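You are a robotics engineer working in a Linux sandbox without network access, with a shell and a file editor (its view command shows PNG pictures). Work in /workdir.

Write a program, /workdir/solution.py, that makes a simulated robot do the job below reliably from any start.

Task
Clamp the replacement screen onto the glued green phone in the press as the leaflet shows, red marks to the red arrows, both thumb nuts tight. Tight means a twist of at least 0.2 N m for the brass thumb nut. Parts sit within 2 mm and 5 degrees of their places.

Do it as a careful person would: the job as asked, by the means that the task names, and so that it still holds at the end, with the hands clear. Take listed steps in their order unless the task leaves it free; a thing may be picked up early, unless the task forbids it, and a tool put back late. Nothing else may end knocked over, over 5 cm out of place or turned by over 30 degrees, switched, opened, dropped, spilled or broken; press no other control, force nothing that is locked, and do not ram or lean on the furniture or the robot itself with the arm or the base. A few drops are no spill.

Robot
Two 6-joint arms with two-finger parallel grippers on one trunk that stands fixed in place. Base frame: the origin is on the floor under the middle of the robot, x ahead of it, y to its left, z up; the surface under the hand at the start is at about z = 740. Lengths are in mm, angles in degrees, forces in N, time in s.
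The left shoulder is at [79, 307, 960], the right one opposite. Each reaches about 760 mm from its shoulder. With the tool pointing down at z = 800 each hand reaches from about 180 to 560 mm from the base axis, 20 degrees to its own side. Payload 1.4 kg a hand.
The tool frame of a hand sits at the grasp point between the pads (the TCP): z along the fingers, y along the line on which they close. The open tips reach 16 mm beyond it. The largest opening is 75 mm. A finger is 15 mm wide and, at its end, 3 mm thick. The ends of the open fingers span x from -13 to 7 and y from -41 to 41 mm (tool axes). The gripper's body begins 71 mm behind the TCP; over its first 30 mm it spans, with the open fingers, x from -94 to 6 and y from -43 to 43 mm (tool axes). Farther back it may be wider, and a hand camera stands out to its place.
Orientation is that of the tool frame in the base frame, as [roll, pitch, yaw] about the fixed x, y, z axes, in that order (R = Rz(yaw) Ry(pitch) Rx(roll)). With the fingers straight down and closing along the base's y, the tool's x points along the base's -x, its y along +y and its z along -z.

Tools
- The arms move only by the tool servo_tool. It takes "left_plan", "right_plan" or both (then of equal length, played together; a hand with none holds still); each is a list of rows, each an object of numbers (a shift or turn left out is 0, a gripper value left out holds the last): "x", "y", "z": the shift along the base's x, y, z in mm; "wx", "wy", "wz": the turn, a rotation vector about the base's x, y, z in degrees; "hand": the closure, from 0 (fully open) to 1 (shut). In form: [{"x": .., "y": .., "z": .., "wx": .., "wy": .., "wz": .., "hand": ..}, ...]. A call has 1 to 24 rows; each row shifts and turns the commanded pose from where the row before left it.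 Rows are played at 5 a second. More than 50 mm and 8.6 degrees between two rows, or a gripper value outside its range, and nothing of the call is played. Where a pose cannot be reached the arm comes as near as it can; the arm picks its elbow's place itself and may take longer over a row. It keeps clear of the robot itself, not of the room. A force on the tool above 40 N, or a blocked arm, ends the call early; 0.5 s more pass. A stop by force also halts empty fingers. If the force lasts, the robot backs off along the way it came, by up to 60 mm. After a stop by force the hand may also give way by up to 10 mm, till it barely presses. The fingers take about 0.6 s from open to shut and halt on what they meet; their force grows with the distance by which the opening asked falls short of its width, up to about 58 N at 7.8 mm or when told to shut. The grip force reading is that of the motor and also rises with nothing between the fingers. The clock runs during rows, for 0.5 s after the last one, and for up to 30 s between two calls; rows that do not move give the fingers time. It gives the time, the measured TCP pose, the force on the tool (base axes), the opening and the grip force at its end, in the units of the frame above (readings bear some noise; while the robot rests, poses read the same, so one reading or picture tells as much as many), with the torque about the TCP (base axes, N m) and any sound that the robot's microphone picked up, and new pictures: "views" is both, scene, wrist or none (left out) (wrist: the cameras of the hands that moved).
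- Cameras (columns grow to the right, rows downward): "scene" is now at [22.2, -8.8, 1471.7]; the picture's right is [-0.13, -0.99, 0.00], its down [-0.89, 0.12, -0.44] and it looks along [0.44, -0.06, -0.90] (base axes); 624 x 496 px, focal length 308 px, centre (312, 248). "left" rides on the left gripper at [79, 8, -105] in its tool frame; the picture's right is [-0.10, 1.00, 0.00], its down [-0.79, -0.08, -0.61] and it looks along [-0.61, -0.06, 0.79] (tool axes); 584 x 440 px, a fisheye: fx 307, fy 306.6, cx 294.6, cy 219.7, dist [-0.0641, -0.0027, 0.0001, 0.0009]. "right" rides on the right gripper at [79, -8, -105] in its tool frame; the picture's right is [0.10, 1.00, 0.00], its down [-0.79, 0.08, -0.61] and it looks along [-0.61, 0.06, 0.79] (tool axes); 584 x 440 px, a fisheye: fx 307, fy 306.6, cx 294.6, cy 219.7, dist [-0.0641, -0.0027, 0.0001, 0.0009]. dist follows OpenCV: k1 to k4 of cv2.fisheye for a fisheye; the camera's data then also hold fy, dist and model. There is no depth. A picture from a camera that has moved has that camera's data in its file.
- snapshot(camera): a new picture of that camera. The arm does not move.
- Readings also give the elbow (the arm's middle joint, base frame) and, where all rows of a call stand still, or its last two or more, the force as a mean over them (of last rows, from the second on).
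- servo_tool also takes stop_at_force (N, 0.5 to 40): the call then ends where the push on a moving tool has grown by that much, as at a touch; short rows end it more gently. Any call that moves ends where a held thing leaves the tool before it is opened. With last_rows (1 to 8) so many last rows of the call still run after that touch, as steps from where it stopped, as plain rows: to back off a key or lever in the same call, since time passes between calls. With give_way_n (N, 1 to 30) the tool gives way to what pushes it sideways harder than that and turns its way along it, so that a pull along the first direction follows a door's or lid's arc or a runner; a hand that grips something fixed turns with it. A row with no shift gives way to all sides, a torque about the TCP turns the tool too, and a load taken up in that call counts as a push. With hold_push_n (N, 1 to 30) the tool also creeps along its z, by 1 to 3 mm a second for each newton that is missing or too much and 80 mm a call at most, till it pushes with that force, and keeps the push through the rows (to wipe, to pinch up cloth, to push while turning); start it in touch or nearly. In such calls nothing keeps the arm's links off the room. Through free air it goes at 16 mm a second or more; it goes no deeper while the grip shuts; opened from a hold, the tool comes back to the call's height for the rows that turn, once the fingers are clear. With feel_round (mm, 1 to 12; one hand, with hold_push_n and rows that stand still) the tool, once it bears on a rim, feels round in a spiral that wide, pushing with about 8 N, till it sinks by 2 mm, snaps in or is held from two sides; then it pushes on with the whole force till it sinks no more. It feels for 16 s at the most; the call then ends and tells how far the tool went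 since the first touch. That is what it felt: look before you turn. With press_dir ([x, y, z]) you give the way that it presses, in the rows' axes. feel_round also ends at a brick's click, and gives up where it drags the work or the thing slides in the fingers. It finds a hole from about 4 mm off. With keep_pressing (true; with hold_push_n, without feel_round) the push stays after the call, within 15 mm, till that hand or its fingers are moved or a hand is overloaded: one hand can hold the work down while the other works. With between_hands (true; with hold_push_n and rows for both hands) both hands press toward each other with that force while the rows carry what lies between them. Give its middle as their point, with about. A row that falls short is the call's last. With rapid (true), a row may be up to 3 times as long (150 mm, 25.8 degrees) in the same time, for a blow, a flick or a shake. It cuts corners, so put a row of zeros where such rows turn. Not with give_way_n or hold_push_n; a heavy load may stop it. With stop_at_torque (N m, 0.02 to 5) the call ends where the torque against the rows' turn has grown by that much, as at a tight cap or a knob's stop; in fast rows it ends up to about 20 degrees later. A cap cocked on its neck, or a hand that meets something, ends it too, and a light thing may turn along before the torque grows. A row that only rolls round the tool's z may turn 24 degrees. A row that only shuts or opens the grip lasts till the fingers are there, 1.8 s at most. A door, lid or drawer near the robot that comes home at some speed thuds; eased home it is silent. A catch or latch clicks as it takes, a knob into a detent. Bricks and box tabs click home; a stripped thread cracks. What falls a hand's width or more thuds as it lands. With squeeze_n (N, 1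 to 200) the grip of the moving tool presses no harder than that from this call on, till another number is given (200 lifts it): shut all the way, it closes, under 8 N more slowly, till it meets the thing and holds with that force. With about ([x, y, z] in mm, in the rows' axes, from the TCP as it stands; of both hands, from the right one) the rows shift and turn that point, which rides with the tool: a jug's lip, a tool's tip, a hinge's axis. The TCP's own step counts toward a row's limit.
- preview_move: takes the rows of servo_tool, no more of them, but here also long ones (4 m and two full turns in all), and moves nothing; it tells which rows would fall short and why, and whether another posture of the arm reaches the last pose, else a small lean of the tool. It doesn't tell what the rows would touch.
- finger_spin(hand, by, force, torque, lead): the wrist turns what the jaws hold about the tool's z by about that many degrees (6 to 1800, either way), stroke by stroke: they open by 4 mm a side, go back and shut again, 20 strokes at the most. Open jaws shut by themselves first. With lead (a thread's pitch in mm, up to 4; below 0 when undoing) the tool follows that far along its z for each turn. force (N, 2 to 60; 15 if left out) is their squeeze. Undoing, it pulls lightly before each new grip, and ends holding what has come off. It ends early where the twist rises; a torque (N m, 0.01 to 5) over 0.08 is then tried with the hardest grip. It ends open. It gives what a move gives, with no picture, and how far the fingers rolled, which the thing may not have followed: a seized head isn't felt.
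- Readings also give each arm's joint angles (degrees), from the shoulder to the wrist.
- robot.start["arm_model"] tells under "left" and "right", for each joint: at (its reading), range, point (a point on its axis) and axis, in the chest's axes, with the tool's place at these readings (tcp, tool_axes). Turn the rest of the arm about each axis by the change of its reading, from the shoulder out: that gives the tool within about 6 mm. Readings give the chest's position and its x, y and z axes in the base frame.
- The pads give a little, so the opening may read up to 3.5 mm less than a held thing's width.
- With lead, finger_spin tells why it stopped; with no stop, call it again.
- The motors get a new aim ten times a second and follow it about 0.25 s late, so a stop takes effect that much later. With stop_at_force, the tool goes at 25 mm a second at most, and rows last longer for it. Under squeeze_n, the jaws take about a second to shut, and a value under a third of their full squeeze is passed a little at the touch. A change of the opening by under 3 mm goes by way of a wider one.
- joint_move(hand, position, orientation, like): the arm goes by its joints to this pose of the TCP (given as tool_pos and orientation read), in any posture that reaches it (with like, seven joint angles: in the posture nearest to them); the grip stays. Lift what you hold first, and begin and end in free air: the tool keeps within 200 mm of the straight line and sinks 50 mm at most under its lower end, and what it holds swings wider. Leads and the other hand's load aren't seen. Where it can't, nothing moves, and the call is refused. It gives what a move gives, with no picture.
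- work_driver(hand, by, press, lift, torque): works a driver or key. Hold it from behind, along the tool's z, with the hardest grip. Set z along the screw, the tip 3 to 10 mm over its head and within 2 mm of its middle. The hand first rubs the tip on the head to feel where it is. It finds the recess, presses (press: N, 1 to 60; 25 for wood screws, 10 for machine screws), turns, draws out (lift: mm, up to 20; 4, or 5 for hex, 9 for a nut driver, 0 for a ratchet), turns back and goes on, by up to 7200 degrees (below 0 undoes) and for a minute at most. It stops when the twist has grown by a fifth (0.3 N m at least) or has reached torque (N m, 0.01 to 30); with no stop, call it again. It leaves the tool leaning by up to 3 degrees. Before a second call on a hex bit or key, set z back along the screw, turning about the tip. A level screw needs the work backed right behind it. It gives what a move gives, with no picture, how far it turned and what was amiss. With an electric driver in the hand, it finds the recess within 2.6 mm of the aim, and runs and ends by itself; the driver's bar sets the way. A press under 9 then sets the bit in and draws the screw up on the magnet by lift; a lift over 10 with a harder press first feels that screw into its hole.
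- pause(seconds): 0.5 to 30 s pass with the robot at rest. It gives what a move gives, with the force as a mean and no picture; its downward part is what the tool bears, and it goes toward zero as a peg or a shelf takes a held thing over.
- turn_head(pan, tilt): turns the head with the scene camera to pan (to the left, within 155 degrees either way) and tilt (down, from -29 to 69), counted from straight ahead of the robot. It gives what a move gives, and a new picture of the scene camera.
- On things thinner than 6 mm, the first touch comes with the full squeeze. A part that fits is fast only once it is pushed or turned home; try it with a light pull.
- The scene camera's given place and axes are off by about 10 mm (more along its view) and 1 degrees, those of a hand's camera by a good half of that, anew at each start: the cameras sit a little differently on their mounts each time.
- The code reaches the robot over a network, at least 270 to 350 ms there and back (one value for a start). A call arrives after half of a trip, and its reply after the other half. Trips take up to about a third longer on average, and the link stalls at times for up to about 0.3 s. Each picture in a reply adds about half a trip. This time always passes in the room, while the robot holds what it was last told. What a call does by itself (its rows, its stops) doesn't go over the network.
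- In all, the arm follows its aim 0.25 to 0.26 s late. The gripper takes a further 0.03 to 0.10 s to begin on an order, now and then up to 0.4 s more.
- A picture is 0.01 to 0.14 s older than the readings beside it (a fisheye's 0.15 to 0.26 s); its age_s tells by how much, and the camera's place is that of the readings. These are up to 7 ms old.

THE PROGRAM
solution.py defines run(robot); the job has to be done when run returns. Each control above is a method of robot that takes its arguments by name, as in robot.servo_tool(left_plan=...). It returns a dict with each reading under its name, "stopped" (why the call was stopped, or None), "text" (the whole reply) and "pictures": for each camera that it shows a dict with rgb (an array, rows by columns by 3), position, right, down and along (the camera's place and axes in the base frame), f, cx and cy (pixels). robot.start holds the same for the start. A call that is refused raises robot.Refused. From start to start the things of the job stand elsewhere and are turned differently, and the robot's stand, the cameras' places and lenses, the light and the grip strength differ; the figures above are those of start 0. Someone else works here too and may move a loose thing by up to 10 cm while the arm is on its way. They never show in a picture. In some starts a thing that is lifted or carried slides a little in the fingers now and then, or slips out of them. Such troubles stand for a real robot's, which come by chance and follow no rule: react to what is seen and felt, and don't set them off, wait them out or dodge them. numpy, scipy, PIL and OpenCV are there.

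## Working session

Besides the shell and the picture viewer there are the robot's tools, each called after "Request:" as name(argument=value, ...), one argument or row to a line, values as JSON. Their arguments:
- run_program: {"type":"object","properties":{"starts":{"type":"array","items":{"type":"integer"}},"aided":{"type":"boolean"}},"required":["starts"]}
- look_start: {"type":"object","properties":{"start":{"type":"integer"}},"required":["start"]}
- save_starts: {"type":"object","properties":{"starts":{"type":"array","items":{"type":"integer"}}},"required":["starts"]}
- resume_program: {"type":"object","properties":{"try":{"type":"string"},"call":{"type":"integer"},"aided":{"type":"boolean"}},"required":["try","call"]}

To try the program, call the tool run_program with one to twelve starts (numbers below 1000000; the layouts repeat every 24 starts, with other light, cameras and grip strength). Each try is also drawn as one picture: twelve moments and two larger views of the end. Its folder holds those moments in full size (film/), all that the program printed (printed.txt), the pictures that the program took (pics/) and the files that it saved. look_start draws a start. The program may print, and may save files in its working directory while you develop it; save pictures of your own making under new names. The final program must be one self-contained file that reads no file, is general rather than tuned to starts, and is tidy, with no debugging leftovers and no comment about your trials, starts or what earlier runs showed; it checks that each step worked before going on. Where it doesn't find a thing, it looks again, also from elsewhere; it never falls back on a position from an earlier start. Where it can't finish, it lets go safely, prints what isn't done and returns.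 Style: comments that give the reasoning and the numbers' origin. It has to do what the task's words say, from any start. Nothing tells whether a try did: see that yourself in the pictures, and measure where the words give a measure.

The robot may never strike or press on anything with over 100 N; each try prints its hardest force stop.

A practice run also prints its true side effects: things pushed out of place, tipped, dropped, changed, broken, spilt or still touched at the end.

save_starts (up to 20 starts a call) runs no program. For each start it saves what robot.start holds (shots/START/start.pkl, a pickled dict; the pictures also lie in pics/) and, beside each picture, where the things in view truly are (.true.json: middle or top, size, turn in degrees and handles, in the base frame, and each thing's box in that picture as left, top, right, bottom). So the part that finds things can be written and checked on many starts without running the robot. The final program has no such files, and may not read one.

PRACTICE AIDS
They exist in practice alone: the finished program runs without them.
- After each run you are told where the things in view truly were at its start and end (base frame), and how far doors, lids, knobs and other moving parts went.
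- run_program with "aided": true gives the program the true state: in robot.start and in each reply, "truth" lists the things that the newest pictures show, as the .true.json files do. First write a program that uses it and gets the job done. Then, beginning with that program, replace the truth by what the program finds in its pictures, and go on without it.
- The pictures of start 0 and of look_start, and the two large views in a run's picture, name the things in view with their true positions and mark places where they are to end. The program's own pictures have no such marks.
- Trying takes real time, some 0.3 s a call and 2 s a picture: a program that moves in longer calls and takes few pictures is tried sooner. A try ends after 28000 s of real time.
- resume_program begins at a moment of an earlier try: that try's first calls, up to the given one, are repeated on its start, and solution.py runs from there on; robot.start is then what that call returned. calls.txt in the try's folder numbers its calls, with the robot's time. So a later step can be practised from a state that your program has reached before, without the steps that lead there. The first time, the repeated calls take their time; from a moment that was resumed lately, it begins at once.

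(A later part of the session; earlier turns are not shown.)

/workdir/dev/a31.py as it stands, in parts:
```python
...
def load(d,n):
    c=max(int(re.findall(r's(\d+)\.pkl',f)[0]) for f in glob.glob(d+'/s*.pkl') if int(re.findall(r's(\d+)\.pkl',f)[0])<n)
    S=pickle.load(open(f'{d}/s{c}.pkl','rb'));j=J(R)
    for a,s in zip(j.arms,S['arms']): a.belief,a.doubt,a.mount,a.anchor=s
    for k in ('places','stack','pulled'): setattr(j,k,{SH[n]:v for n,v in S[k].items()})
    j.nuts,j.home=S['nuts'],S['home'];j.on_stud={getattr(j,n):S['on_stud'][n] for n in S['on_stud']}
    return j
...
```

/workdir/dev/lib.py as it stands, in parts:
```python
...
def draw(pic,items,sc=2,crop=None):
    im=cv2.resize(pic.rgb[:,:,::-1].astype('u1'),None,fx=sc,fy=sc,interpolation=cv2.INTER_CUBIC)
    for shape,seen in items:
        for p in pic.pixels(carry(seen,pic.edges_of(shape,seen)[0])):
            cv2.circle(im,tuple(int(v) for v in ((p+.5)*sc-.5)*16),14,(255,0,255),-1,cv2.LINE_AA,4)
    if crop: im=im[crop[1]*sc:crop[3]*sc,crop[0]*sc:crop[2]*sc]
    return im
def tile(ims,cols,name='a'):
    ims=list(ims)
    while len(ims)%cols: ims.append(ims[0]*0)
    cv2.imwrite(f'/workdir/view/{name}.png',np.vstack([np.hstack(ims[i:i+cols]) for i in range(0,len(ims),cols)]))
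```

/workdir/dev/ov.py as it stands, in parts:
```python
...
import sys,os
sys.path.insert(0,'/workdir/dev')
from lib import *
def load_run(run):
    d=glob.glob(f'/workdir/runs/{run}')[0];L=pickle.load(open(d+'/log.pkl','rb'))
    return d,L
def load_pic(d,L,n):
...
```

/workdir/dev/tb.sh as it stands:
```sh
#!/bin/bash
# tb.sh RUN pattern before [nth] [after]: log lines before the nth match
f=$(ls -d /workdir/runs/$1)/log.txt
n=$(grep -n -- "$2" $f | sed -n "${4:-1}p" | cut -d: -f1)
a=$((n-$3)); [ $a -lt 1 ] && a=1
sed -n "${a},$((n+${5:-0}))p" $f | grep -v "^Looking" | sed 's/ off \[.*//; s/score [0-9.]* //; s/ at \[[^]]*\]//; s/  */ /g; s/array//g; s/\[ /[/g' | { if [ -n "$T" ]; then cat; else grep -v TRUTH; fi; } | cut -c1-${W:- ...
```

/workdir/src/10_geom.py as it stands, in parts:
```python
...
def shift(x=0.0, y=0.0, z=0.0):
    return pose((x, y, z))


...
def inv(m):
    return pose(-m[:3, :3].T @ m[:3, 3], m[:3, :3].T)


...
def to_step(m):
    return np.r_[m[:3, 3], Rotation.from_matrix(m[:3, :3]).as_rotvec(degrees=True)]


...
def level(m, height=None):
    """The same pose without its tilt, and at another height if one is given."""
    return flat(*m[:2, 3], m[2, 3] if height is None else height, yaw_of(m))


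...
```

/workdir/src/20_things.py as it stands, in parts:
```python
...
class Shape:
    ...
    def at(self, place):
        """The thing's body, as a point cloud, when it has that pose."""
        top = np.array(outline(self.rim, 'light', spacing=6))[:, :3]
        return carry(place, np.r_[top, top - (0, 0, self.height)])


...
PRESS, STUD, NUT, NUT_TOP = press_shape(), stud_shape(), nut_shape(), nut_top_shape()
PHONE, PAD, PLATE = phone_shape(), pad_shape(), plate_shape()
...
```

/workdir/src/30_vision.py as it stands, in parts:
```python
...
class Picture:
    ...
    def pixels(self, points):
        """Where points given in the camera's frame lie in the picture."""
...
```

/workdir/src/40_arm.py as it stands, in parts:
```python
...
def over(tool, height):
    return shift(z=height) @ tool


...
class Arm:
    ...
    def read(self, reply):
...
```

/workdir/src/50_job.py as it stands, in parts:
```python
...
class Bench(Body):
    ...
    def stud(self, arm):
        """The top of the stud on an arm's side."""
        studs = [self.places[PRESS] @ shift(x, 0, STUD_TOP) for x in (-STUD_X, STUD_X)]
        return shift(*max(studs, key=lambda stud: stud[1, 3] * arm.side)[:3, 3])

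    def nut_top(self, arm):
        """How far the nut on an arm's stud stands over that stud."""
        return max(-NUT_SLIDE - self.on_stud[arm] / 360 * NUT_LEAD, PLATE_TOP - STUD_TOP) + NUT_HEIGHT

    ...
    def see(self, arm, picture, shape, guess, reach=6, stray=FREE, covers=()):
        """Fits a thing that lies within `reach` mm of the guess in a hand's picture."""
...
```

View /workdir/runs/039_start8/film.png

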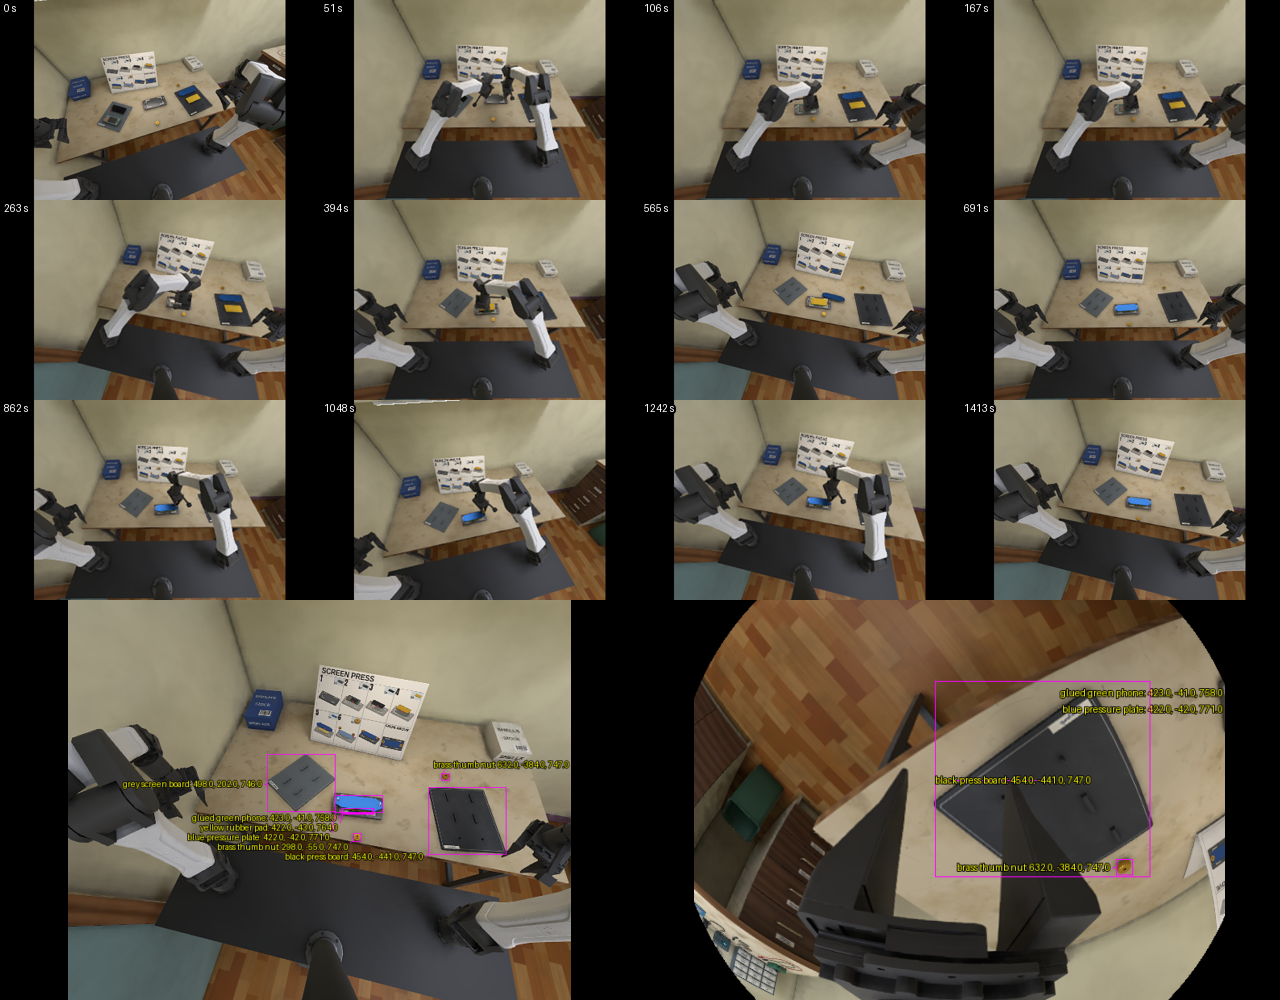

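```bash
cd /workdir && grep -E "see#.* nut " runs/039_start8/log.txt | cut -c1-90 | head -8; grep -E "see#.* nut " runs/039_start2/log.txt | cut -c1-90 | head; grep -E "see#.*nut's" runs/039_start8/log.txt | cut -c1-90 | head -3; cat dev/lib.py
```

```text
  see#385 r nut score 0.00 share 0.94 hits 33 at [315.41 -93.7  756.14   0.01  -0.01  27.2
  see#387 r nut score 0.00 share 0.77 hits 27 at [316.48 -95.64 755.02  -0.01  -0.01  41.7
  see#401 r nut score 0.00 share 0.77 hits 28 at [281.44 -63.36 754.37  -0.01   0.01  59.3
  see#403 r nut score 0.00 share 0.86 hits 30 at [280.9  -62.28 753.37  -0.    -0.    49.3
  see#479 r nut score 0.00 share 0.77 hits 27 at [279.31 -61.24 754.62  -0.01   0.01  47.1
  see#481 r nut score 0.00 share 0.83 hits 29 at [278.71 -61.36 753.3   -0.    -0.    48.7
  see#558 r nut score 0.00 share 0.77 hits 27 at [280.77 -63.16 754.43  -0.     0.    47.4
  see#560 r nut score 0.00 share 0.83 hits 29 at [280.49 -63.75 753.49  -0.02  -0.01  49.0
  see#10 r nut score 0.00 share 0.91 hits 32 at [391.63 -23.34 756.22   0.01  -0.02  52.37
  see#12 r nut score 0.00 share 0.80 hits 28 at [392.27 -23.91 756.75   0.01  -0.02  51.45
  see#407 r nut's top score 0.00 share 0.82 hits 18 at [ 405.38 -127.8   824.74   -0.37   
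  see#409 r nut's top score 0.00 share 0.68 hits 15 at [ 407.92 -127.12  810.95   -0.32   
  see#416 r nut's top score 0.00 share 0.67 hits 14 at [ 405.98 -130.12  805.86    1.19   
import glob,pickle,json,sys
for f in sorted(glob.glob('/workdir/src/[1-8]*.py')): exec(compile(open(f).read(),f,'exec'))
from kin import truth
np.set_printoptions(precision=2,suppress=True,linewidth=170)
PRESSXY={0:(465,-20),1:(565,-20),2:(465,-120),3:(515,30),4:(565,30),5:(515,30),6:(515,80),7:(465,30),8:(515,-120),9:(615,-120),10:(465,-120),11:(515,-70),12:(515,30),13:(515,80),14:(515,-20),15:(515,-70),16:(515,-20),17:(515,-120),18:(515,-20),19:(515,30),20:(515,30),21:(515,-70),22:(515,-70),23:(565,30)}
def draw(pic,items,sc=2,crop=None):
    im=cv2.resize(pic.rgb[:,:,::-1].astype('u1'),None,fx=sc,fy=sc,interpolation=cv2.INTER_CUBIC)
    for shape,seen in items:
        for p in pic.pixels(carry(seen,pic.edges_of(shape,seen)[0])):
            cv2.circle(im,tuple(int(v) for v in ((p+.5)*sc-.5)*16),14,(255,0,255),-1,cv2.LINE_AA,4)
    if crop: im=im[crop[1]*sc:crop[3]*sc,crop[0]*sc:crop[2]*sc]
    return im
def tile(ims,cols,name='a'):
    ims=list(ims)
    while len(ims)%cols: ims.append(ims[0]*0)
    cv2.imwrite(f'/workdir/view/{name}.png',np.vstack([np.hstack(ims[i:i+cols]) for i in range(0,len(ims),cols)]))
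```

```bash
cd /workdir && cat > dev/a32.py <<'E'
# crops round the fitted nut: a32.py RUN n n n ...
import sys;sys.path.insert(0,'/workdir/dev')
from ov import *
ims=[]
for a in sys.argv[1:]:
    if '_' in a: d,L=load_run(a);continue
    n=int(a);p=load_pic(d,L,n);e=[e for e in L if e['n']==n and 'nut' in e['shape']][0]
    c=p.pixels(e['seen'][:3,3]).astype(int)
    im=cv2.resize(cv2.getRectSubPix(p.rgb[:,:,::-1].astype('u1'),(100,100),tuple(map(float,c))),None,fx=3,fy=3,interpolation=cv2.INTER_CUBIC);cv2.putText(im,str(n),(3,16),0,.6,(0,255,0),2);ims.append(im)
tile(ims,4)
E
python3 dev/a32.py 039_start8 385 387 401 403 407 409 039_start2 10 12
```

```text
(no output)
```

View /workdir/view/a.png

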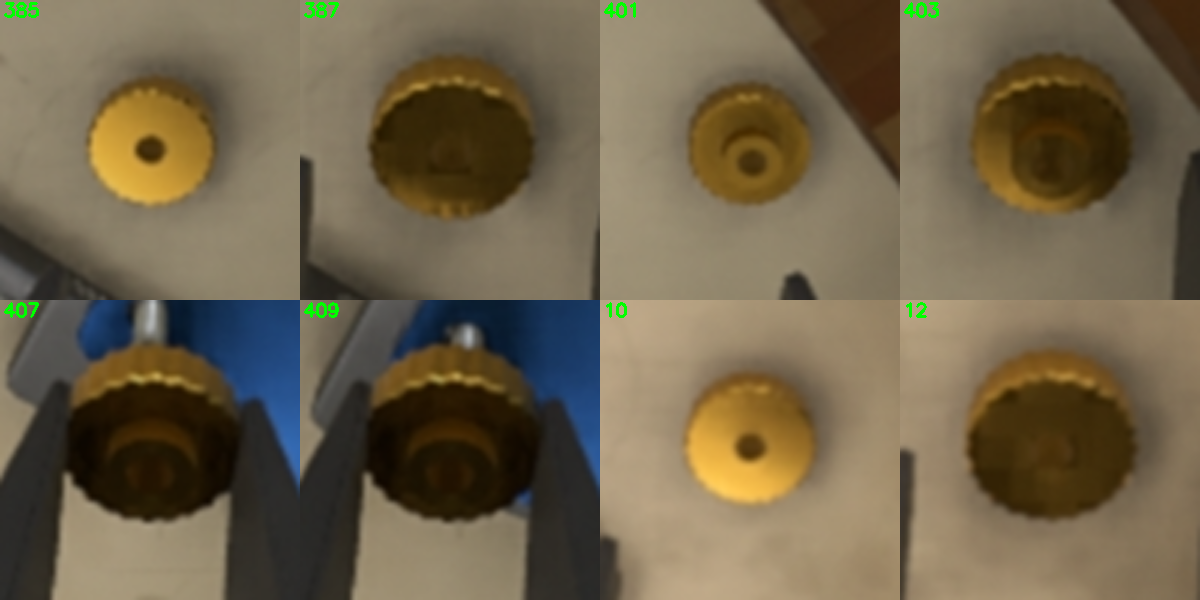

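```bash
cd /workdir && python3 - <<'E'
import glob,re,numpy as np,json
np.set_printoptions(precision=2,suppress=True,linewidth=170)
print(json.load(open(glob.glob('shots/0/pics/*scene.true.json')[0]))[:3] if glob.glob('shots/0/pics/*scene.true.json') else glob.glob('shots/0/*/*'))
R={}
for f in sorted(glob.glob('runs/039*/log.txt')):
    L=open(f).read().split('\n');last=None
    for i,l in enumerate(L):
        if l.startswith('misfit'): last=np.array(re.findall(r'\[([^]]*)\]',l)[0].split(),float)
        if l.startswith('RESULT'):
            n=l.split()[1];v=np.array(re.findall(r'\[([^]]*)\]',l)[0].split(),float)
            R.setdefault(n,[]).append(v)
            if n in('pad','screen'): print(f[9:-8],n,v,last[[0,1,2,5]],re.findall(r'(?:%s|base) [^;]*'%n,L[i+1]))
for n,v in R.items(): print(n,np.mean(v,0),np.std(v,0))
E
```

```text
Traceback (most recent call last):
  File "<stdin>", line 3, in <module>
KeyError: slice(None, 3, None)
```

```bash
cd /workdir && head -c 900 shots/0/pics/*scene.true.json; echo; cat > dev/res.py <<'E'
import glob,re,numpy as np,json,sys
np.set_printoptions(precision=2,suppress=True,linewidth=170)
R={}
for f in sorted(glob.glob(f'/workdir/runs/{sys.argv[1]}/log.txt')):
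    L=open(f).read().split('\n');last=None
    for i,l in enumerate(L):
        if l.startswith('misfit'): last=np.array(re.findall(r'\[([^]]*)\]',l)[0].split(),float)
        if l.startswith('RESULT'):
            n=l.split()[1];v=np.array(re.findall(r'\[([^]]*)\]',l)[0].split(),float)
            R.setdefault(n,[]).append(v)
            if n in sys.argv[2:]: print(f.split('start')[1][:-8],n,v,last[[0,1,2,5]],re.findall(r'(?:%s|base) [^;]*'%n,L[i+1]))
for n,v in R.items(): print(n,np.mean(v,0),np.std(v,0))
E
python3 dev/res.py '039*' pad screen
```

```text
{"time_s": 0.0, "things": [{"name": "glued green phone", "centre": [439.0, 298.0, 757.0], "size": [124.0, 59.0, 7.0], "yaw": -120.0, "tilt": 0, "foot_top_z": [753.0, 760.0], "box": [147, 223, 198, 257]}, {"name": "replacement screen", "centre": [522.0, 250.0, 754.0], "size": [120.0, 55.0, 2.0], "yaw": -120.0, "tilt": 0, "foot_top_z": [753.0, 755.0], "box": [169, 198, 216, 227]}, {"name": "yellow rubber pad", "centre": [415.0, -297.0, 756.0], "size": [118.0, 54.0, 6.0], "yaw": -68.0, "tilt": 0, "foot_top_z": [753.0, 759.0], "box": [369, 209, 414, 240]}, {"name": "blue pressure plate", "centre": [496.0, -263.0, 757.0], "size": [175.0, 54.0, 8.0], "yaw": -68.0, "tilt": 0, "foot_top_z": [753.0, 761.0], "box": [346, 189, 399, 217]}, {"name": "brass thumb nut", "centre": [411.0, -393.0, 753.0], "size": [27.0, 27.0, 15.0], "yaw": 101.0, "tilt": 0, "foot_top_z": [746.0, 761.0], "box": [421, 217,
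1 screen [-0.65  0.72 -0.03  0.02 -0.05  0.4 ] [-0.26 -0.43  6.07  0.29] ['screen 464,-19,760 -90 t0', 'base 463,-19,765 -90 t0']
1 pad [-0.49  0.16 -1.07 -0.08  0.21 -0.01] [-0.09 -0.01  6.7  -0.03] ['pad 463,-19,765 -90 t0', 'base 463,-19,765 -90 t0']
1 pad [-0.39  0.05 -1.14  0.35  0.42 -0.09] [-0.09 -0.01  6.7  -0.03] ['pad 463,-19,765 -90 t0', 'base 463,-19,765 -90 t0']
10 screen [-0.33  0.57 -0.03  0.02 -0.05  0.44] [ 0.43  0.32  7.39 -0.08] ['screen 409,-74,760 -89 t0', 'base 408,-74,765 -89 t0']
10 pad [-0.63  0.13 -1.2   0.1   0.14  0.04] [0.02 0.12 4.04 0.12] ['pad 409,-74,765 -89 t0', 'base 408,-74,765 -89 t0']
11 screen [-0.18  0.77 -0.01  0.   -0.01  0.43] [ 0.04  0.2   6.51 -0.06] ['screen 448,-41,760 -89 t0', 'base 448,-41,765 -89 t0']
11 pad [-0.77 -0.24 -1.03 -0.07  0.1  -0.07] [-0.42 -0.27  6.62  0.03] ['pad 448,-41,765 -89 t0', 'base 448,-41,765 -89 t0']
12 screen [-0.46  0.6  -0.03  0.02 -0.05  0.64] [-0.27 -0.3   7.11  0.33] ['screen 467,-1,760 -93 t0', 'base 467,-1,765 -94 t0']
3 screen [-0.55  0.36 -0.02  0.01 -0.03  0.45] [-0.45  0.02  9.88 -0.07] ['screen 465,-1,760 -92 t0', 'base 465,-1,765 -92 t0']
38 screen [-0.48  0.41 -0.03  0.01 -0.06  0.47] [-0.21  0.35  6.71  0.24] ['screen 465,-13,760 -90 t0', 'base 466,-13,765 -90 t0']
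38 pad [-0.25  0.14 -1.03  0.2   0.1   0.  ] [0.16 0.08 4.25 0.03] ['pad 466,-14,765 -90 t0', 'base 466,-13,765 -90 t0']
38 pad [-0.21  0.14 -1.09  0.09  0.48 -0.09] [0.16 0.08 4.25 0.03] ['pad 466,-14,765 -90 t0', 'base 466,-13,765 -90 t0']
38 pad [-0.3   0.15 -1.1   0.05  0.2  -0.04] [0.16 0.08 4.25 0.03] ['pad 466,-14,765 -90 t0', 'base 466,-13,765 -90 t0']
38 pad [-0.29  0.18 -1.01  0.16  0.11 -0.01] [0.16 0.08 4.25 0.03] ['pad 466,-14,765 -90 t0', 'base 466,-13,765 -90 t0']
41 screen [-0.45  0.76 -0.02  0.01 -0.03  0.35] [ 0.28 -0.14  5.3   0.06] ['screen 400,-72,760 -88 t0', 'base 400,-72,765 -88 t0']
41 pad [-2.14  0.47 -0.95  0.08  0.05  0.06] [-0.27  0.41  7.99  0.11] ['pad 401,-71,765 -88 t0', 'base 400,-72,765 -88 t0']
41 pad [-2.19  0.44 -1.04  0.12  0.08  0.09] [-0.27  0.41  7.99  0.11] ['pad 401,-71,765 -88 t0', 'base 400,-72,765 -88 t0']
41 pad [-2.15  0.5  -1.01 -0.05  0.1   0.11] [-0.27  0.41  7.99  0.11] ['pad 401,-71,765 -88 t0', 'base 400,-72,765 -88 t0']
41 pad [-2.24  0.14 -1.01  0.03  0.12 -0.04] [-0.27  0.41  7.99  0.11] ['pad 400,-71,765 -88 t0', 'base 400,-72,765 -88 t0']
41 pad [-2.24  0.18 -0.96  0.15  0.05 -0.06] [-0.27  0.41  7.99  0.11] ['pad 400,-71,765 -88 t0', 'base 400,-72,765 -88 t0']
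5 screen [-0.44  0.72 -0.02  0.01 -0.04  0.43] [-0.11  0.3   6.7  -0.  ] ['screen 461,18,760 -90 t0', 'base 461,18,765 -90 t0']
5 pad [-0.13  0.   -0.77  0.03  0.03 -0.17] [ 0.05  0.22  4.85 -0.31] ['pad 461,17,765 -90 t0', 'base 461,18,765 -90 t0']
5 pad [-0.14  0.02 -0.79  0.22  0.04 -0.18] [ 0.05  0.22  4.85 -0.31] ['pad 461,17,765 -90 t0', 'base 461,18,765 -90 t0']
6 screen [-0.24  0.33 -0.03  0.01 -0.05  0.49] [-0.14 -0.13  7.18 -0.04] ['screen 444,46,760 -89 t0', 'base 444,46,765 -89 t0']
6 pad [-0.57 -0.36 -1.19  0.06 -0.05 -0.02] [ 0.08 -0.44  4.72  0.03] ['pad 444,46,765 -89 t0', 'base 444,46,765 -89 t0']
6 pad [-0.49 -0.31 -1.06 -0.01 -0.03 -0.05] [ 0.08 -0.44  4.72  0.03] ['pad 444,46,765 -89 t0', 'base 444,46,765 -89 t0']
8 screen [-0.78  0.61 -0.04  0.02 -0.06  0.5 ] [ 0.26  0.02 12.55 -0.3 ] ['screen 423,-41,760 -86 t0', 'base 423,-41,765 -86 t0']
8 pad [ 0.22 -0.69 -1.48  0.32  0.38  0.08] [ 0.51 -0.31  4.21  0.06] ['pad 422,-43,765 -86 t0', 'base 423,-41,765 -86 t0']
8 pad [ 0.36 -0.63 -1.19 -0.08  0.28  0.07] [ 0.51 -0.31  4.21  0.06] ['pad 422,-43,765 -86 t0', 'base 423,-41,765 -86 t0']
8 pad [ 0.39 -0.57 -1.1  -0.29  0.33  0.03] [ 0.51 -0.31  4.21  0.06] ['pad 422,-43,765 -86 t0', 'base 423,-41,765 -86 t0']
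9 screen [-0.7   0.7  -0.03  0.   -0.06  0.31] [-0.37  0.17  6.78 -0.01] ['screen 438,-45,760 -88 t0', 'base 438,-45,765 -88 t0']
9 pad [-2.26 -0.54 -1.47  0.08  0.26 -0.13] [-0.33 -0.43  6.8   0.04] ['pad 438,-44,765 -88 t0', 'base 438,-45,765 -88 t0']
9 pad [-2.43 -0.52 -1.34  0.03  0.09 -0.07] [-0.33 -0.43  6.8   0.04] ['pad 438,-44,765 -88 t0', 'base 438,-45,765 -88 t0']
9 pad [-1.24  0.28 -1.19  0.06  0.12  0.1 ] [0.7  0.17 4.77 0.14] ['pad 438,-45,765 -88 t0', 'base 438,-45,765 -88 t0']
9 pad [-1.25  0.21 -1.16  0.3   0.12  0.1 ] [0.7  0.17 4.77 0.14] ['pad 438,-45,765 -88 t0', 'base 438,-45,765 -88 t0']
phone [-0.12 -0.21  0.56  0.06 -0.17  0.09] [0.17 0.22 0.13 0.13 0.06 0.09]
screen [-0.48  0.6  -0.03  0.01 -0.04  0.45] [0.18 0.15 0.01 0.01 0.01 0.08]
pad [-0.91 -0.03 -1.1   0.08  0.16 -0.01] [0.93 0.35 0.17 0.14 0.14 0.08]
plate [ 0.61 -0.27  0.89 -0.02  0.21 -0.04] [0.49 0.39 0.26 0.24 0.18 0.11]
```

```bash
cd /workdir && for s in 1 5 6 9 10 11 38; do echo "--- $s"; grep -E "^(hop|== pick_nut|== put_nut)" runs/039_start$s/log.txt | sed -E 's/([0-9]\.[0-9])[0-9]{3,}/\1/g; s/  */ /g; s/\] \[.*/]/; s/call.*//' | tr '\n' ' '; echo; done; W=150 dev/tb.sh 039_start5 "^hop" 22 4 0
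```

```text
--- 1
== pick_nut ['right', [408.0, -201.0, 755.0], 0]  == pick_nut ['right', [392.0, -414.0, 755.0], 3]  == put_nut_on ['right']  == pick_nut ['right', [440.0, -241.0, 761.0], 0]  hop 8.0 [-0.5 -0.74] == put_nut_on ['left']  == pick_nut ['right', [412.0, -318.0, 761.0], 18]  hop 0.9 [ 8.7 14.53] hop 5.1 [9.07 9.79] hop 4.7 [9.38 9.13] hop 4.9 [8.37 9.46] hop 0.4 [ 8.51 10.6 ] hop 9.7 [-0.54 0.01] 
--- 5
== pick_nut ['right', [357.0, -159.0, 755.0], 0]  == pick_nut ['right', [316.0, -205.0, 755.0], 0]  == pick_nut ['right', [354.0, -330.0, 755.0], 0]  == put_nut_on ['right']  == pick_nut ['right', [400.0, -162.0, 761.0], 0]  hop 0.0 [9.11 4.21] hop 8.8 [-0.05 -1.99] == put_nut_on ['left']  == pick_nut ['right', [394.0, -243.0, 761.0], 21]  hop 5.2 [ 8.91 11.64] hop 4.1 [ 8.84 10.43] hop 5.0 [ 7.92 13.31] hop 4.1 [ 9.51 10.34] hop -0.4 [11.15 11.88] hop 4.9 [ 7.65 11.14] hop 9.8 [-3.21 -0.42] 
--- 6
== pick_nut ['right', [420.0, 96.0, 755.0], 0]  == put_nut_on ['right']  == pick_nut ['right', [439.0, -226.0, 761.0], 0]  hop 0.0 [9.29 6.92] hop 8.7 [-0.69 -1.71] == put_nut_on ['left']  == pick_nut ['right', [644.0, 131.0, 755.0], 0]  == pick_nut ['right', [431.0, -233.0, 761.0], 24]  hop 4.6 [ 9.39 13.42] hop 5.0 [ 8.57 12.64] hop 9.4 [-4.17 0.2 ] hop 5.2 [10.97 13.17] hop 4.3 [ 3.79 11.83] hop 5.4 [11.35 12.96] hop 6.0 [10.54 9.96] == put_nut_on ['left']  == pick_nut ['right', [426.0, -222.0, 761.0], 21]  hop 4.8 [ 7.93 11.07] hop 10.1 [-3.16 -0.16] 
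--- 9
== pick_nut ['right', [458.0, -138.0, 755.0], 0]  == put_nut_on ['right']  == pick_nut ['right', [421.0, -337.0, 761.0], 0]  hop -0.5 [8.9 3.39] hop -0.8 [7.58 3.46] hop -0.9 [9.75 2.11] hop 5.0 [10.48 7.18] hop -0.6 [8.61 3.21] hop 8.2 [-0.39 -1.18] == put_nut_on ['left']  == pick_nut ['right', [458.0, -434.0, 761.0], 6]  hop 0.3 [ 9.33 11.36] hop 7.4 [-0.14 -0.14] 
--- 10
== put_nut_on ['right']  == pick_nut ['right', [275.0, -342.0, 755.0], 0]  == put_nut_on ['right']  == pick_nut ['right', [279.0, -399.0, 755.0], 0]  hop -0.8 [7.61 3.6 ] hop -0.4 [10.53 5.22] hop 4.7 [11.77 2.93] hop -0.7 [10.78 4.73] hop 7.9 [-0.58 -2.07] == put_nut_on ['left']  == pick_nut ['right', [770.0, -348.0, 755.0], 0]  == pick_nut ['right', [358.0, -408.0, 761.0], 0]  hop 9.0 [-0.71 -0.73] 
--- 11
== put_nut_on ['right']  == pick_nut ['right', [359.0, -109.0, 755.0], 0]  hop 9.4 [-0.27 -0.34] == put_nut_on ['left']  == pick_nut ['right', [717.0, -310.0, 755.0], 0]  == pick_nut ['right', [363.0, -392.0, 761.0], 12]  hop 0.7 [7.97 9.92] hop 4.5 [12.12 11.03] hop 8.1 [-0.41 -0.77] 
--- 38
== put_nut_on ['right']  == pick_nut ['right', [358.0, -82.0, 755.0], 0]  hop -0.7 [11.96 0.44] hop 7.9 [-0.32 -1.13] == put_nut_on ['left']  == pick_nut ['right', [351.0, -234.0, 755.0], 18]  hop 5.4 [11.13 14.23] hop 8.2 [ 0.26 -0.88] 
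 see#270 r nut share 0.91 hits 32 vs guess [-1.9 0.43 2.09 0.01 -0.11 -0. ]
 settle in 1 calls, to call 271 [-1.47 0.64 -0.86 -0.03 0.33 0.13]
 see#274 r nut's top share 0.77 hits 17 vs guess [-3.4 0.28 0.01 -0.02 -0.05 -0. ]
 see#274 r press share 0.80 hits 135 vs guess [-2.47 -1.36 0.1 -0.75 0.72 0.35]
 see#274 r press share 0.87 hits 69 vs guess [0.12 -0.92 0.71 -0.15 0.28 -0.49]
 see#274 r stud share 1.00 hits 18 vs guess [-0.1 0.23 -0. -0. -0. -0. ]
 see#276 r nut's top share 0.77 hits 17 vs guess [0.01 0.33 0.01 -0.02 -0.04 -0. ]
 see#276 r press share 0.85 hits 47 vs guess [-0.25 -0.81 -1.56 -0.09 0.64 -0.04]
 settle in 3 calls, to call 279 [0.52 0.55 -1. -0.17 -0.08 0.1 ]
rest -3.3452106839908993 [3.6 2.1 2.9]
 !call 281 servo_tool stopped in row 12 (right hand): it sank and bears again, or is held from two sides; the commanded pose is now the measured one [
 see#282 r nut's top share 0.74 hits 17 vs guess [5.35 0.52 -0.01 -0.04 0.01 0. ]
 see#282 r press share 0.82 hits 42 vs guess [0.23 1.49 -0.2 -0.12 0.44 0.14]
hop 5.270094128406868 [8.91 11.64] [0.6 1.1 0.6]
 see#286 r nut's top share 0.74 hits 17 vs guess [0.04 0.53 -0.01 -0.04 0.02 0. ]
 see#286 r press share 0.78 hits 43 vs guess [0.87 1.97 -1.41 0.15 0.83 -0.24]
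 settle in 2 calls, to call 288 [-0.36 -0.43 -0.52 -0.56 -0.21 -0.1 ]
rest 1.1918652277170168 [1.8 0.4 4.5]
 !call 290 servo_tool stopped in row 12 (right hand): it sank and bears again, or is held from two sides; the commanded pose is now the measured one [
 see#291 r nut's top share 0.77 hits 17 vs guess [-2.38 0.4 0.01 -0.01 -0.04 -0. ]
 see#291 r press share 0.82 hits 42 vs guess [0.3 0.35 -1.44 0.08 0.56 -0.14]
hop 4.164832447103095 [8.84 10.43] [-0.6 0. 0.3]
```

```bash
cd /workdir && cat > dev/a33.py <<'E'
# plate-only fits on the pictures in which the press was seen with the plate on
import sys;sys.path.insert(0,'/workdir/dev')
from a31 import *
for run in sys.argv[1:]:
    d,L=load_run(run);done=set();out=[]
    for e in L:
        if e['shape']!='press' or e['n'] in done or e['n']<60: continue
        j=load(d,e['n']);j.note=lambda *a:None
        if PLATE not in j.stack: continue
        done.add(e['n']);e=[x for x in L if x['n']==e['n'] and x['shape']=='press'][-1]
        arm=getattr(j,e['arm']);arm.joints=e['joints'];arm.opening=e['opening'];arm.anchor=np.eye(4);arm.anchor=e['camera']@inv(arm.camera)
        press=level(arm.camera@e['seen']);cov=[NUT.at(arm.camera@x['seen']) for x in L if x['n']==e['n'] and 'nut' in x['shape']]
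        j.places[PRESS]=press;cov+=[NUT.at(over(j.stud(s),j.nut_top(s))) for s in j.on_stud]
        try:
            fit=j.see(arm,load_pic(d,L,e['n']),PLATE,press@shift(z=21),8,covers=cov)
            if len(done)%4==1 or len(j.on_stud)==2: print(run[9:],e['n'],e['arm'][0],len(j.on_stud),'%.2f %d'%(fit.share,fit.hits),to_step(arm.camera@fit.seen)[2:5],np.sqrt(np.diag(np.linalg.inv(fit.information)))/2)
        except Trouble: print(run,e['n'],'FAIL')
E
python3 dev/a33.py 039_start5 039_start6 039_start9 039_start38 | sed 's/  */ /g'
```

```text
5 248 r 0 0.67 55 [772.84 -0.48 -0.61] [0.46 0.28 0.92 0.92 0.44 0.19]
5 263 r 0 0.71 63 [773.51 1.62 0.55] [0.31 0.16 0.49 0.5 0.24 0.13]
5 282 r 1 0.86 67 [776.13 -0.8 1. ] [0.55 0.39 0.57 0.44 0.35 0.34]
5 300 r 1 0.82 67 [776.36 -0.69 0.8 ] [0.53 0.4 0.58 0.45 0.37 0.36]
5 322 r 1 0.91 70 [775.07 -1. 0.61] [0.63 0.39 0.55 0.43 0.34 0.32]
5 342 r 1 0.93 72 [775.86 -0.69 0.43] [0.64 0.41 0.51 0.38 0.24 0.25]
5 532 l 2 0.71 75 [777.97 -3.2 -3.02] [0.17 0.37 0.63 0.44 0.42 0.31]
039_start5 533 FAIL
5 544 l 2 0.63 65 [776.72 -0.98 -5.77] [0.19 0.32 0.69 0.61 0.46 0.3 ]
5 548 l 2 0.80 81 [772.12 -0.66 -3.52] [0.44 0.53 0.97 0.57 0.56 0.37]
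5 549 r 2 0.88 88 [773.78 1.28 1.01] [0.67 0.52 1.02 0.67 0.42 0.28]
6 286 r 0 0.58 45 [772.82 1.38 3.06] [0.52 0.33 1.29 1.04 0.63 0.25]
6 302 r 0 0.68 44 [775.26 0.62 0.71] [0.4 0.18 0.61 0.79 0.27 0.18]
6 336 r 1 0.80 65 [778. -1.99 1.94] [0.8 0.4 0.6 0.5 0.35 0.33]
6 352 r 1 0.75 57 [776.5 3.83 -3.56] [2.12 1.1 1.9 1.58 0.35 0.31]
6 374 r 1 0.86 67 [777.05 -1.71 1.89] [0.66 0.4 0.59 0.48 0.31 0.3 ]
6 395 r 1 0.59 47 [772.05 4.25 3.26] [1.37 0.64 1.1 1.02 0.92 0.87]
6 416 r 1 0.90 77 [778.28 -1.87 2.26] [0.59 0.35 0.61 0.5 0.41 0.33]
6 433 r 1 0.99 73 [775.44 -1.43 1.56] [0.57 0.32 0.47 0.35 0.36 0.33]
6 635 l 2 0.88 84 [775.79 -0.31 -2.18] [0.33 0.21 0.48 0.45 0.39 0.22]
6 636 r 2 0.81 77 [772.31 0.47 0.23] [0.54 0.41 0.84 0.73 0.36 0.27]
6 650 l 2 0.74 70 [771.26 -1.33 -2.54] [0.55 0.58 1.21 0.73 0.81 0.5 ]
6 651 r 2 0.83 68 [771.29 1.41 2.59] [0.65 0.73 1.71 1.14 0.89 0.54]
6 654 l 2 0.88 85 [775.32 -0.02 -2.44] [0.3 0.2 0.48 0.46 0.35 0.2 ]
6 655 r 2 0.79 75 [775.74 0.81 0.41] [0.53 0.42 0.87 0.78 0.38 0.29]
6 672 l 2 0.93 65 [772.75 -2. -1.8 ] [0.49 0.4 1.26 1.27 0.69 0.38]
6 673 r 2 0.93 76 [773.78 1.59 0.74] [0.6 0.37 1.07 1.06 0.46 0.29]
6 676 l 2 0.79 84 [777.78 -3.84 -2.41] [0.16 0.27 0.55 0.44 0.44 0.26]
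6 677 r 2 0.83 79 [775.04 0.65 0.7 ] [0.48 0.4 0.76 0.62 0.37 0.29]
6 690 l 2 0.71 68 [774.88 -0.04 -2.31] [0.34 0.21 0.53 0.54 0.43 0.22]
6 691 r 2 0.76 72 [774.33 1.74 -0.17] [0.48 0.36 0.9 0.93 0.37 0.27]
9 267 r 0 0.72 77 [772.51 1.23 1.22] [0.29 0.26 0.73 0.72 0.37 0.19]
9 282 r 0 0.77 90 [773.52 1.06 0.75] [0.28 0.21 0.53 0.45 0.27 0.14]
9 298 r 0 0.70 68 [774.89 1.2 0.9 ] [0.25 0.19 0.56 0.58 0.3 0.15]
9 313 r 0 0.77 86 [774.25 0.77 0.56] [0.31 0.2 0.5 0.43 0.25 0.14]
9 333 r 1 0.84 76 [774.93 -1.63 0.48] [0.46 0.19 0.47 0.49 0.44 0.28]
9 526 l 2 0.93 93 [776.02 0.08 -1.38] [0.68 0.5 0.47 0.29 0.21 0.25]
9 527 r 2 0.72 74 [772.81 4.65 -4.91] [0.73 0.54 0.94 0.64 0.42 0.31]
9 556 l 2 0.64 69 [779.49 4.46 -4.31] [0.9 0.63 0.7 0.44 0.3 0.32]
9 560 l 2 0.70 74 [777.37 5.24 -4.72] [1.42 1.09 1.27 0.58 0.44 0.45]
9 561 r 2 0.96 95 [773.88 -1.31 1.27] [1.01 0.71 0.99 0.52 0.37 0.31]
9 565 l 2 0.69 71 [778.36 4.33 -3.57] [1.98 1.23 1.36 0.66 0.42 0.45]
38 412 r 0 0.81 84 [772.51 0.49 1.98] [0.26 0.19 0.57 0.54 0.31 0.16]
38 429 r 0 0.79 83 [775.82 0.08 0.82] [0.27 0.16 0.44 0.42 0.22 0.12]
38 454 r 1 0.78 62 [776.39 -1.34 1.04] [0.54 0.37 0.54 0.46 0.32 0.31]
38 712 l 2 0.72 75 [778.1 -2.84 -2.98] [0.15 0.31 0.56 0.44 0.37 0.27]
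38 713 r 2 0.59 66 [774.21 4.74 2.89] [0.19 0.31 0.71 0.7 0.49 0.33]
38 725 l 2 0.76 71 [771.1 -0.6 -2.91] [0.59 0.62 1.29 0.77 0.69 0.42]
38 726 r 2 0.81 79 [770.97 1.66 2.56] [0.54 0.54 1.2 0.77 0.66 0.4 ]
38 729 l 2 0.66 70 [777.82 -2.99 -2.96] [0.17 0.3 0.6 0.51 0.4 0.28]
38 730 r 2 0.87 86 [775.3 1.73 0.79] [0.35 0.3 0.63 0.57 0.35 0.25]
38 748 l 2 0.77 73 [770.51 0.2 -4.54] [0.5 0.39 0.92 0.72 0.51 0.3 ]
38 749 r 2 0.95 75 [773.67 1.26 1.98] [0.41 0.29 0.89 0.94 0.48 0.28]
38 752 l 2 0.83 80 [773.97 -0.16 -2.96] [0.26 0.25 0.61 0.58 0.36 0.21]
38 753 r 2 0.86 84 [774.55 2. 0.88] [0.35 0.31 0.58 0.48 0.33 0.25]
38 769 l 2 0.78 79 [771.23 0.19 -3.85] [0.66 0.52 1.1 0.75 0.48 0.31]
38 770 r 2 0.89 91 [774.05 0.11 2.4 ] [0.37 0.36 0.86 0.7 0.48 0.29]
38 773 l 2 0.73 80 [778.09 -3.47 -2.19] [0.13 0.28 0.52 0.41 0.35 0.24]
38 774 r 2 0.87 85 [774.3 1.69 0.73] [0.36 0.33 0.61 0.5 0.33 0.25]
38 785 l 2 0.73 78 [780.5 -2.23 -1.48] [0.14 0.27 0.52 0.43 0.34 0.23]
```

```bash
cd /workdir && cat > dev/a34.py <<'E'
import sys;sys.path.insert(0,'/workdir/dev')
from a31 import *
ims=[]
for a in sys.argv[1:]:
    if '_' in a: d,L=load_run(a);continue
    n=int(a);j=load(d,n);j.note=lambda *a:None
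    e=[x for x in L if x['n']==n and x['shape']=='press'][-1]
    arm=getattr(j,e['arm']);arm.joints=e['joints'];arm.opening=e['opening'];arm.anchor=np.eye(4);arm.anchor=e['camera']@inv(arm.camera)
    press=level(arm.camera@e['seen']);cov=[NUT.at(arm.camera@x['seen']) for x in L if x['n']==e['n'] and 'nut' in x['shape']]
    j.places[PRESS]=press;cov+=[NUT.at(over(j.stud(s),j.nut_top(s))) for s in j.on_stud]
    F=[];j.note=lambda a,p,s,g,f,sc:F.append(f);p=load_pic(d,L,n)
    try: j.see(arm,p,PLATE,press@shift(z=21),8,covers=cov)
    except Trouble: pass
    c=p.pixels(F[0].seen[:3,3]).astype(int);x,y=np.clip(c-(150,90),0,(284,260))
    im=np.ascontiguousarray(draw(p,[(PLATE,F[0].seen)],2,(x,y,x+300,y+180)));cv2.putText(im,str(n),(3,16),0,.6,(0,255,0),2);ims.append(im)
    print(n,to_step(arm.camera@e['seen'])[2:5],to_step(arm.camera@F[0].seen)[2:5])
tile(ims,2)
E
python3 dev/a34.py 039_start38 712 713 725 039_start9 556 039_start5 282 533
```

```text
712 [755.65   0.34  -0.14] [778.1   -2.84  -2.98]
713 [753.46  -0.27  -0.03] [774.21   4.74   2.89]
725 [753.79   0.19  -0.13] [771.1   -0.6   -2.91]
556 [758.02   0.22   0.2 ] [779.49   4.46  -4.31]
282 [754.3    0.26   0.44] [776.13  -0.8    1.  ]
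533 [752.81  -0.22  -0.45] [773.63   5.     2.59]
```

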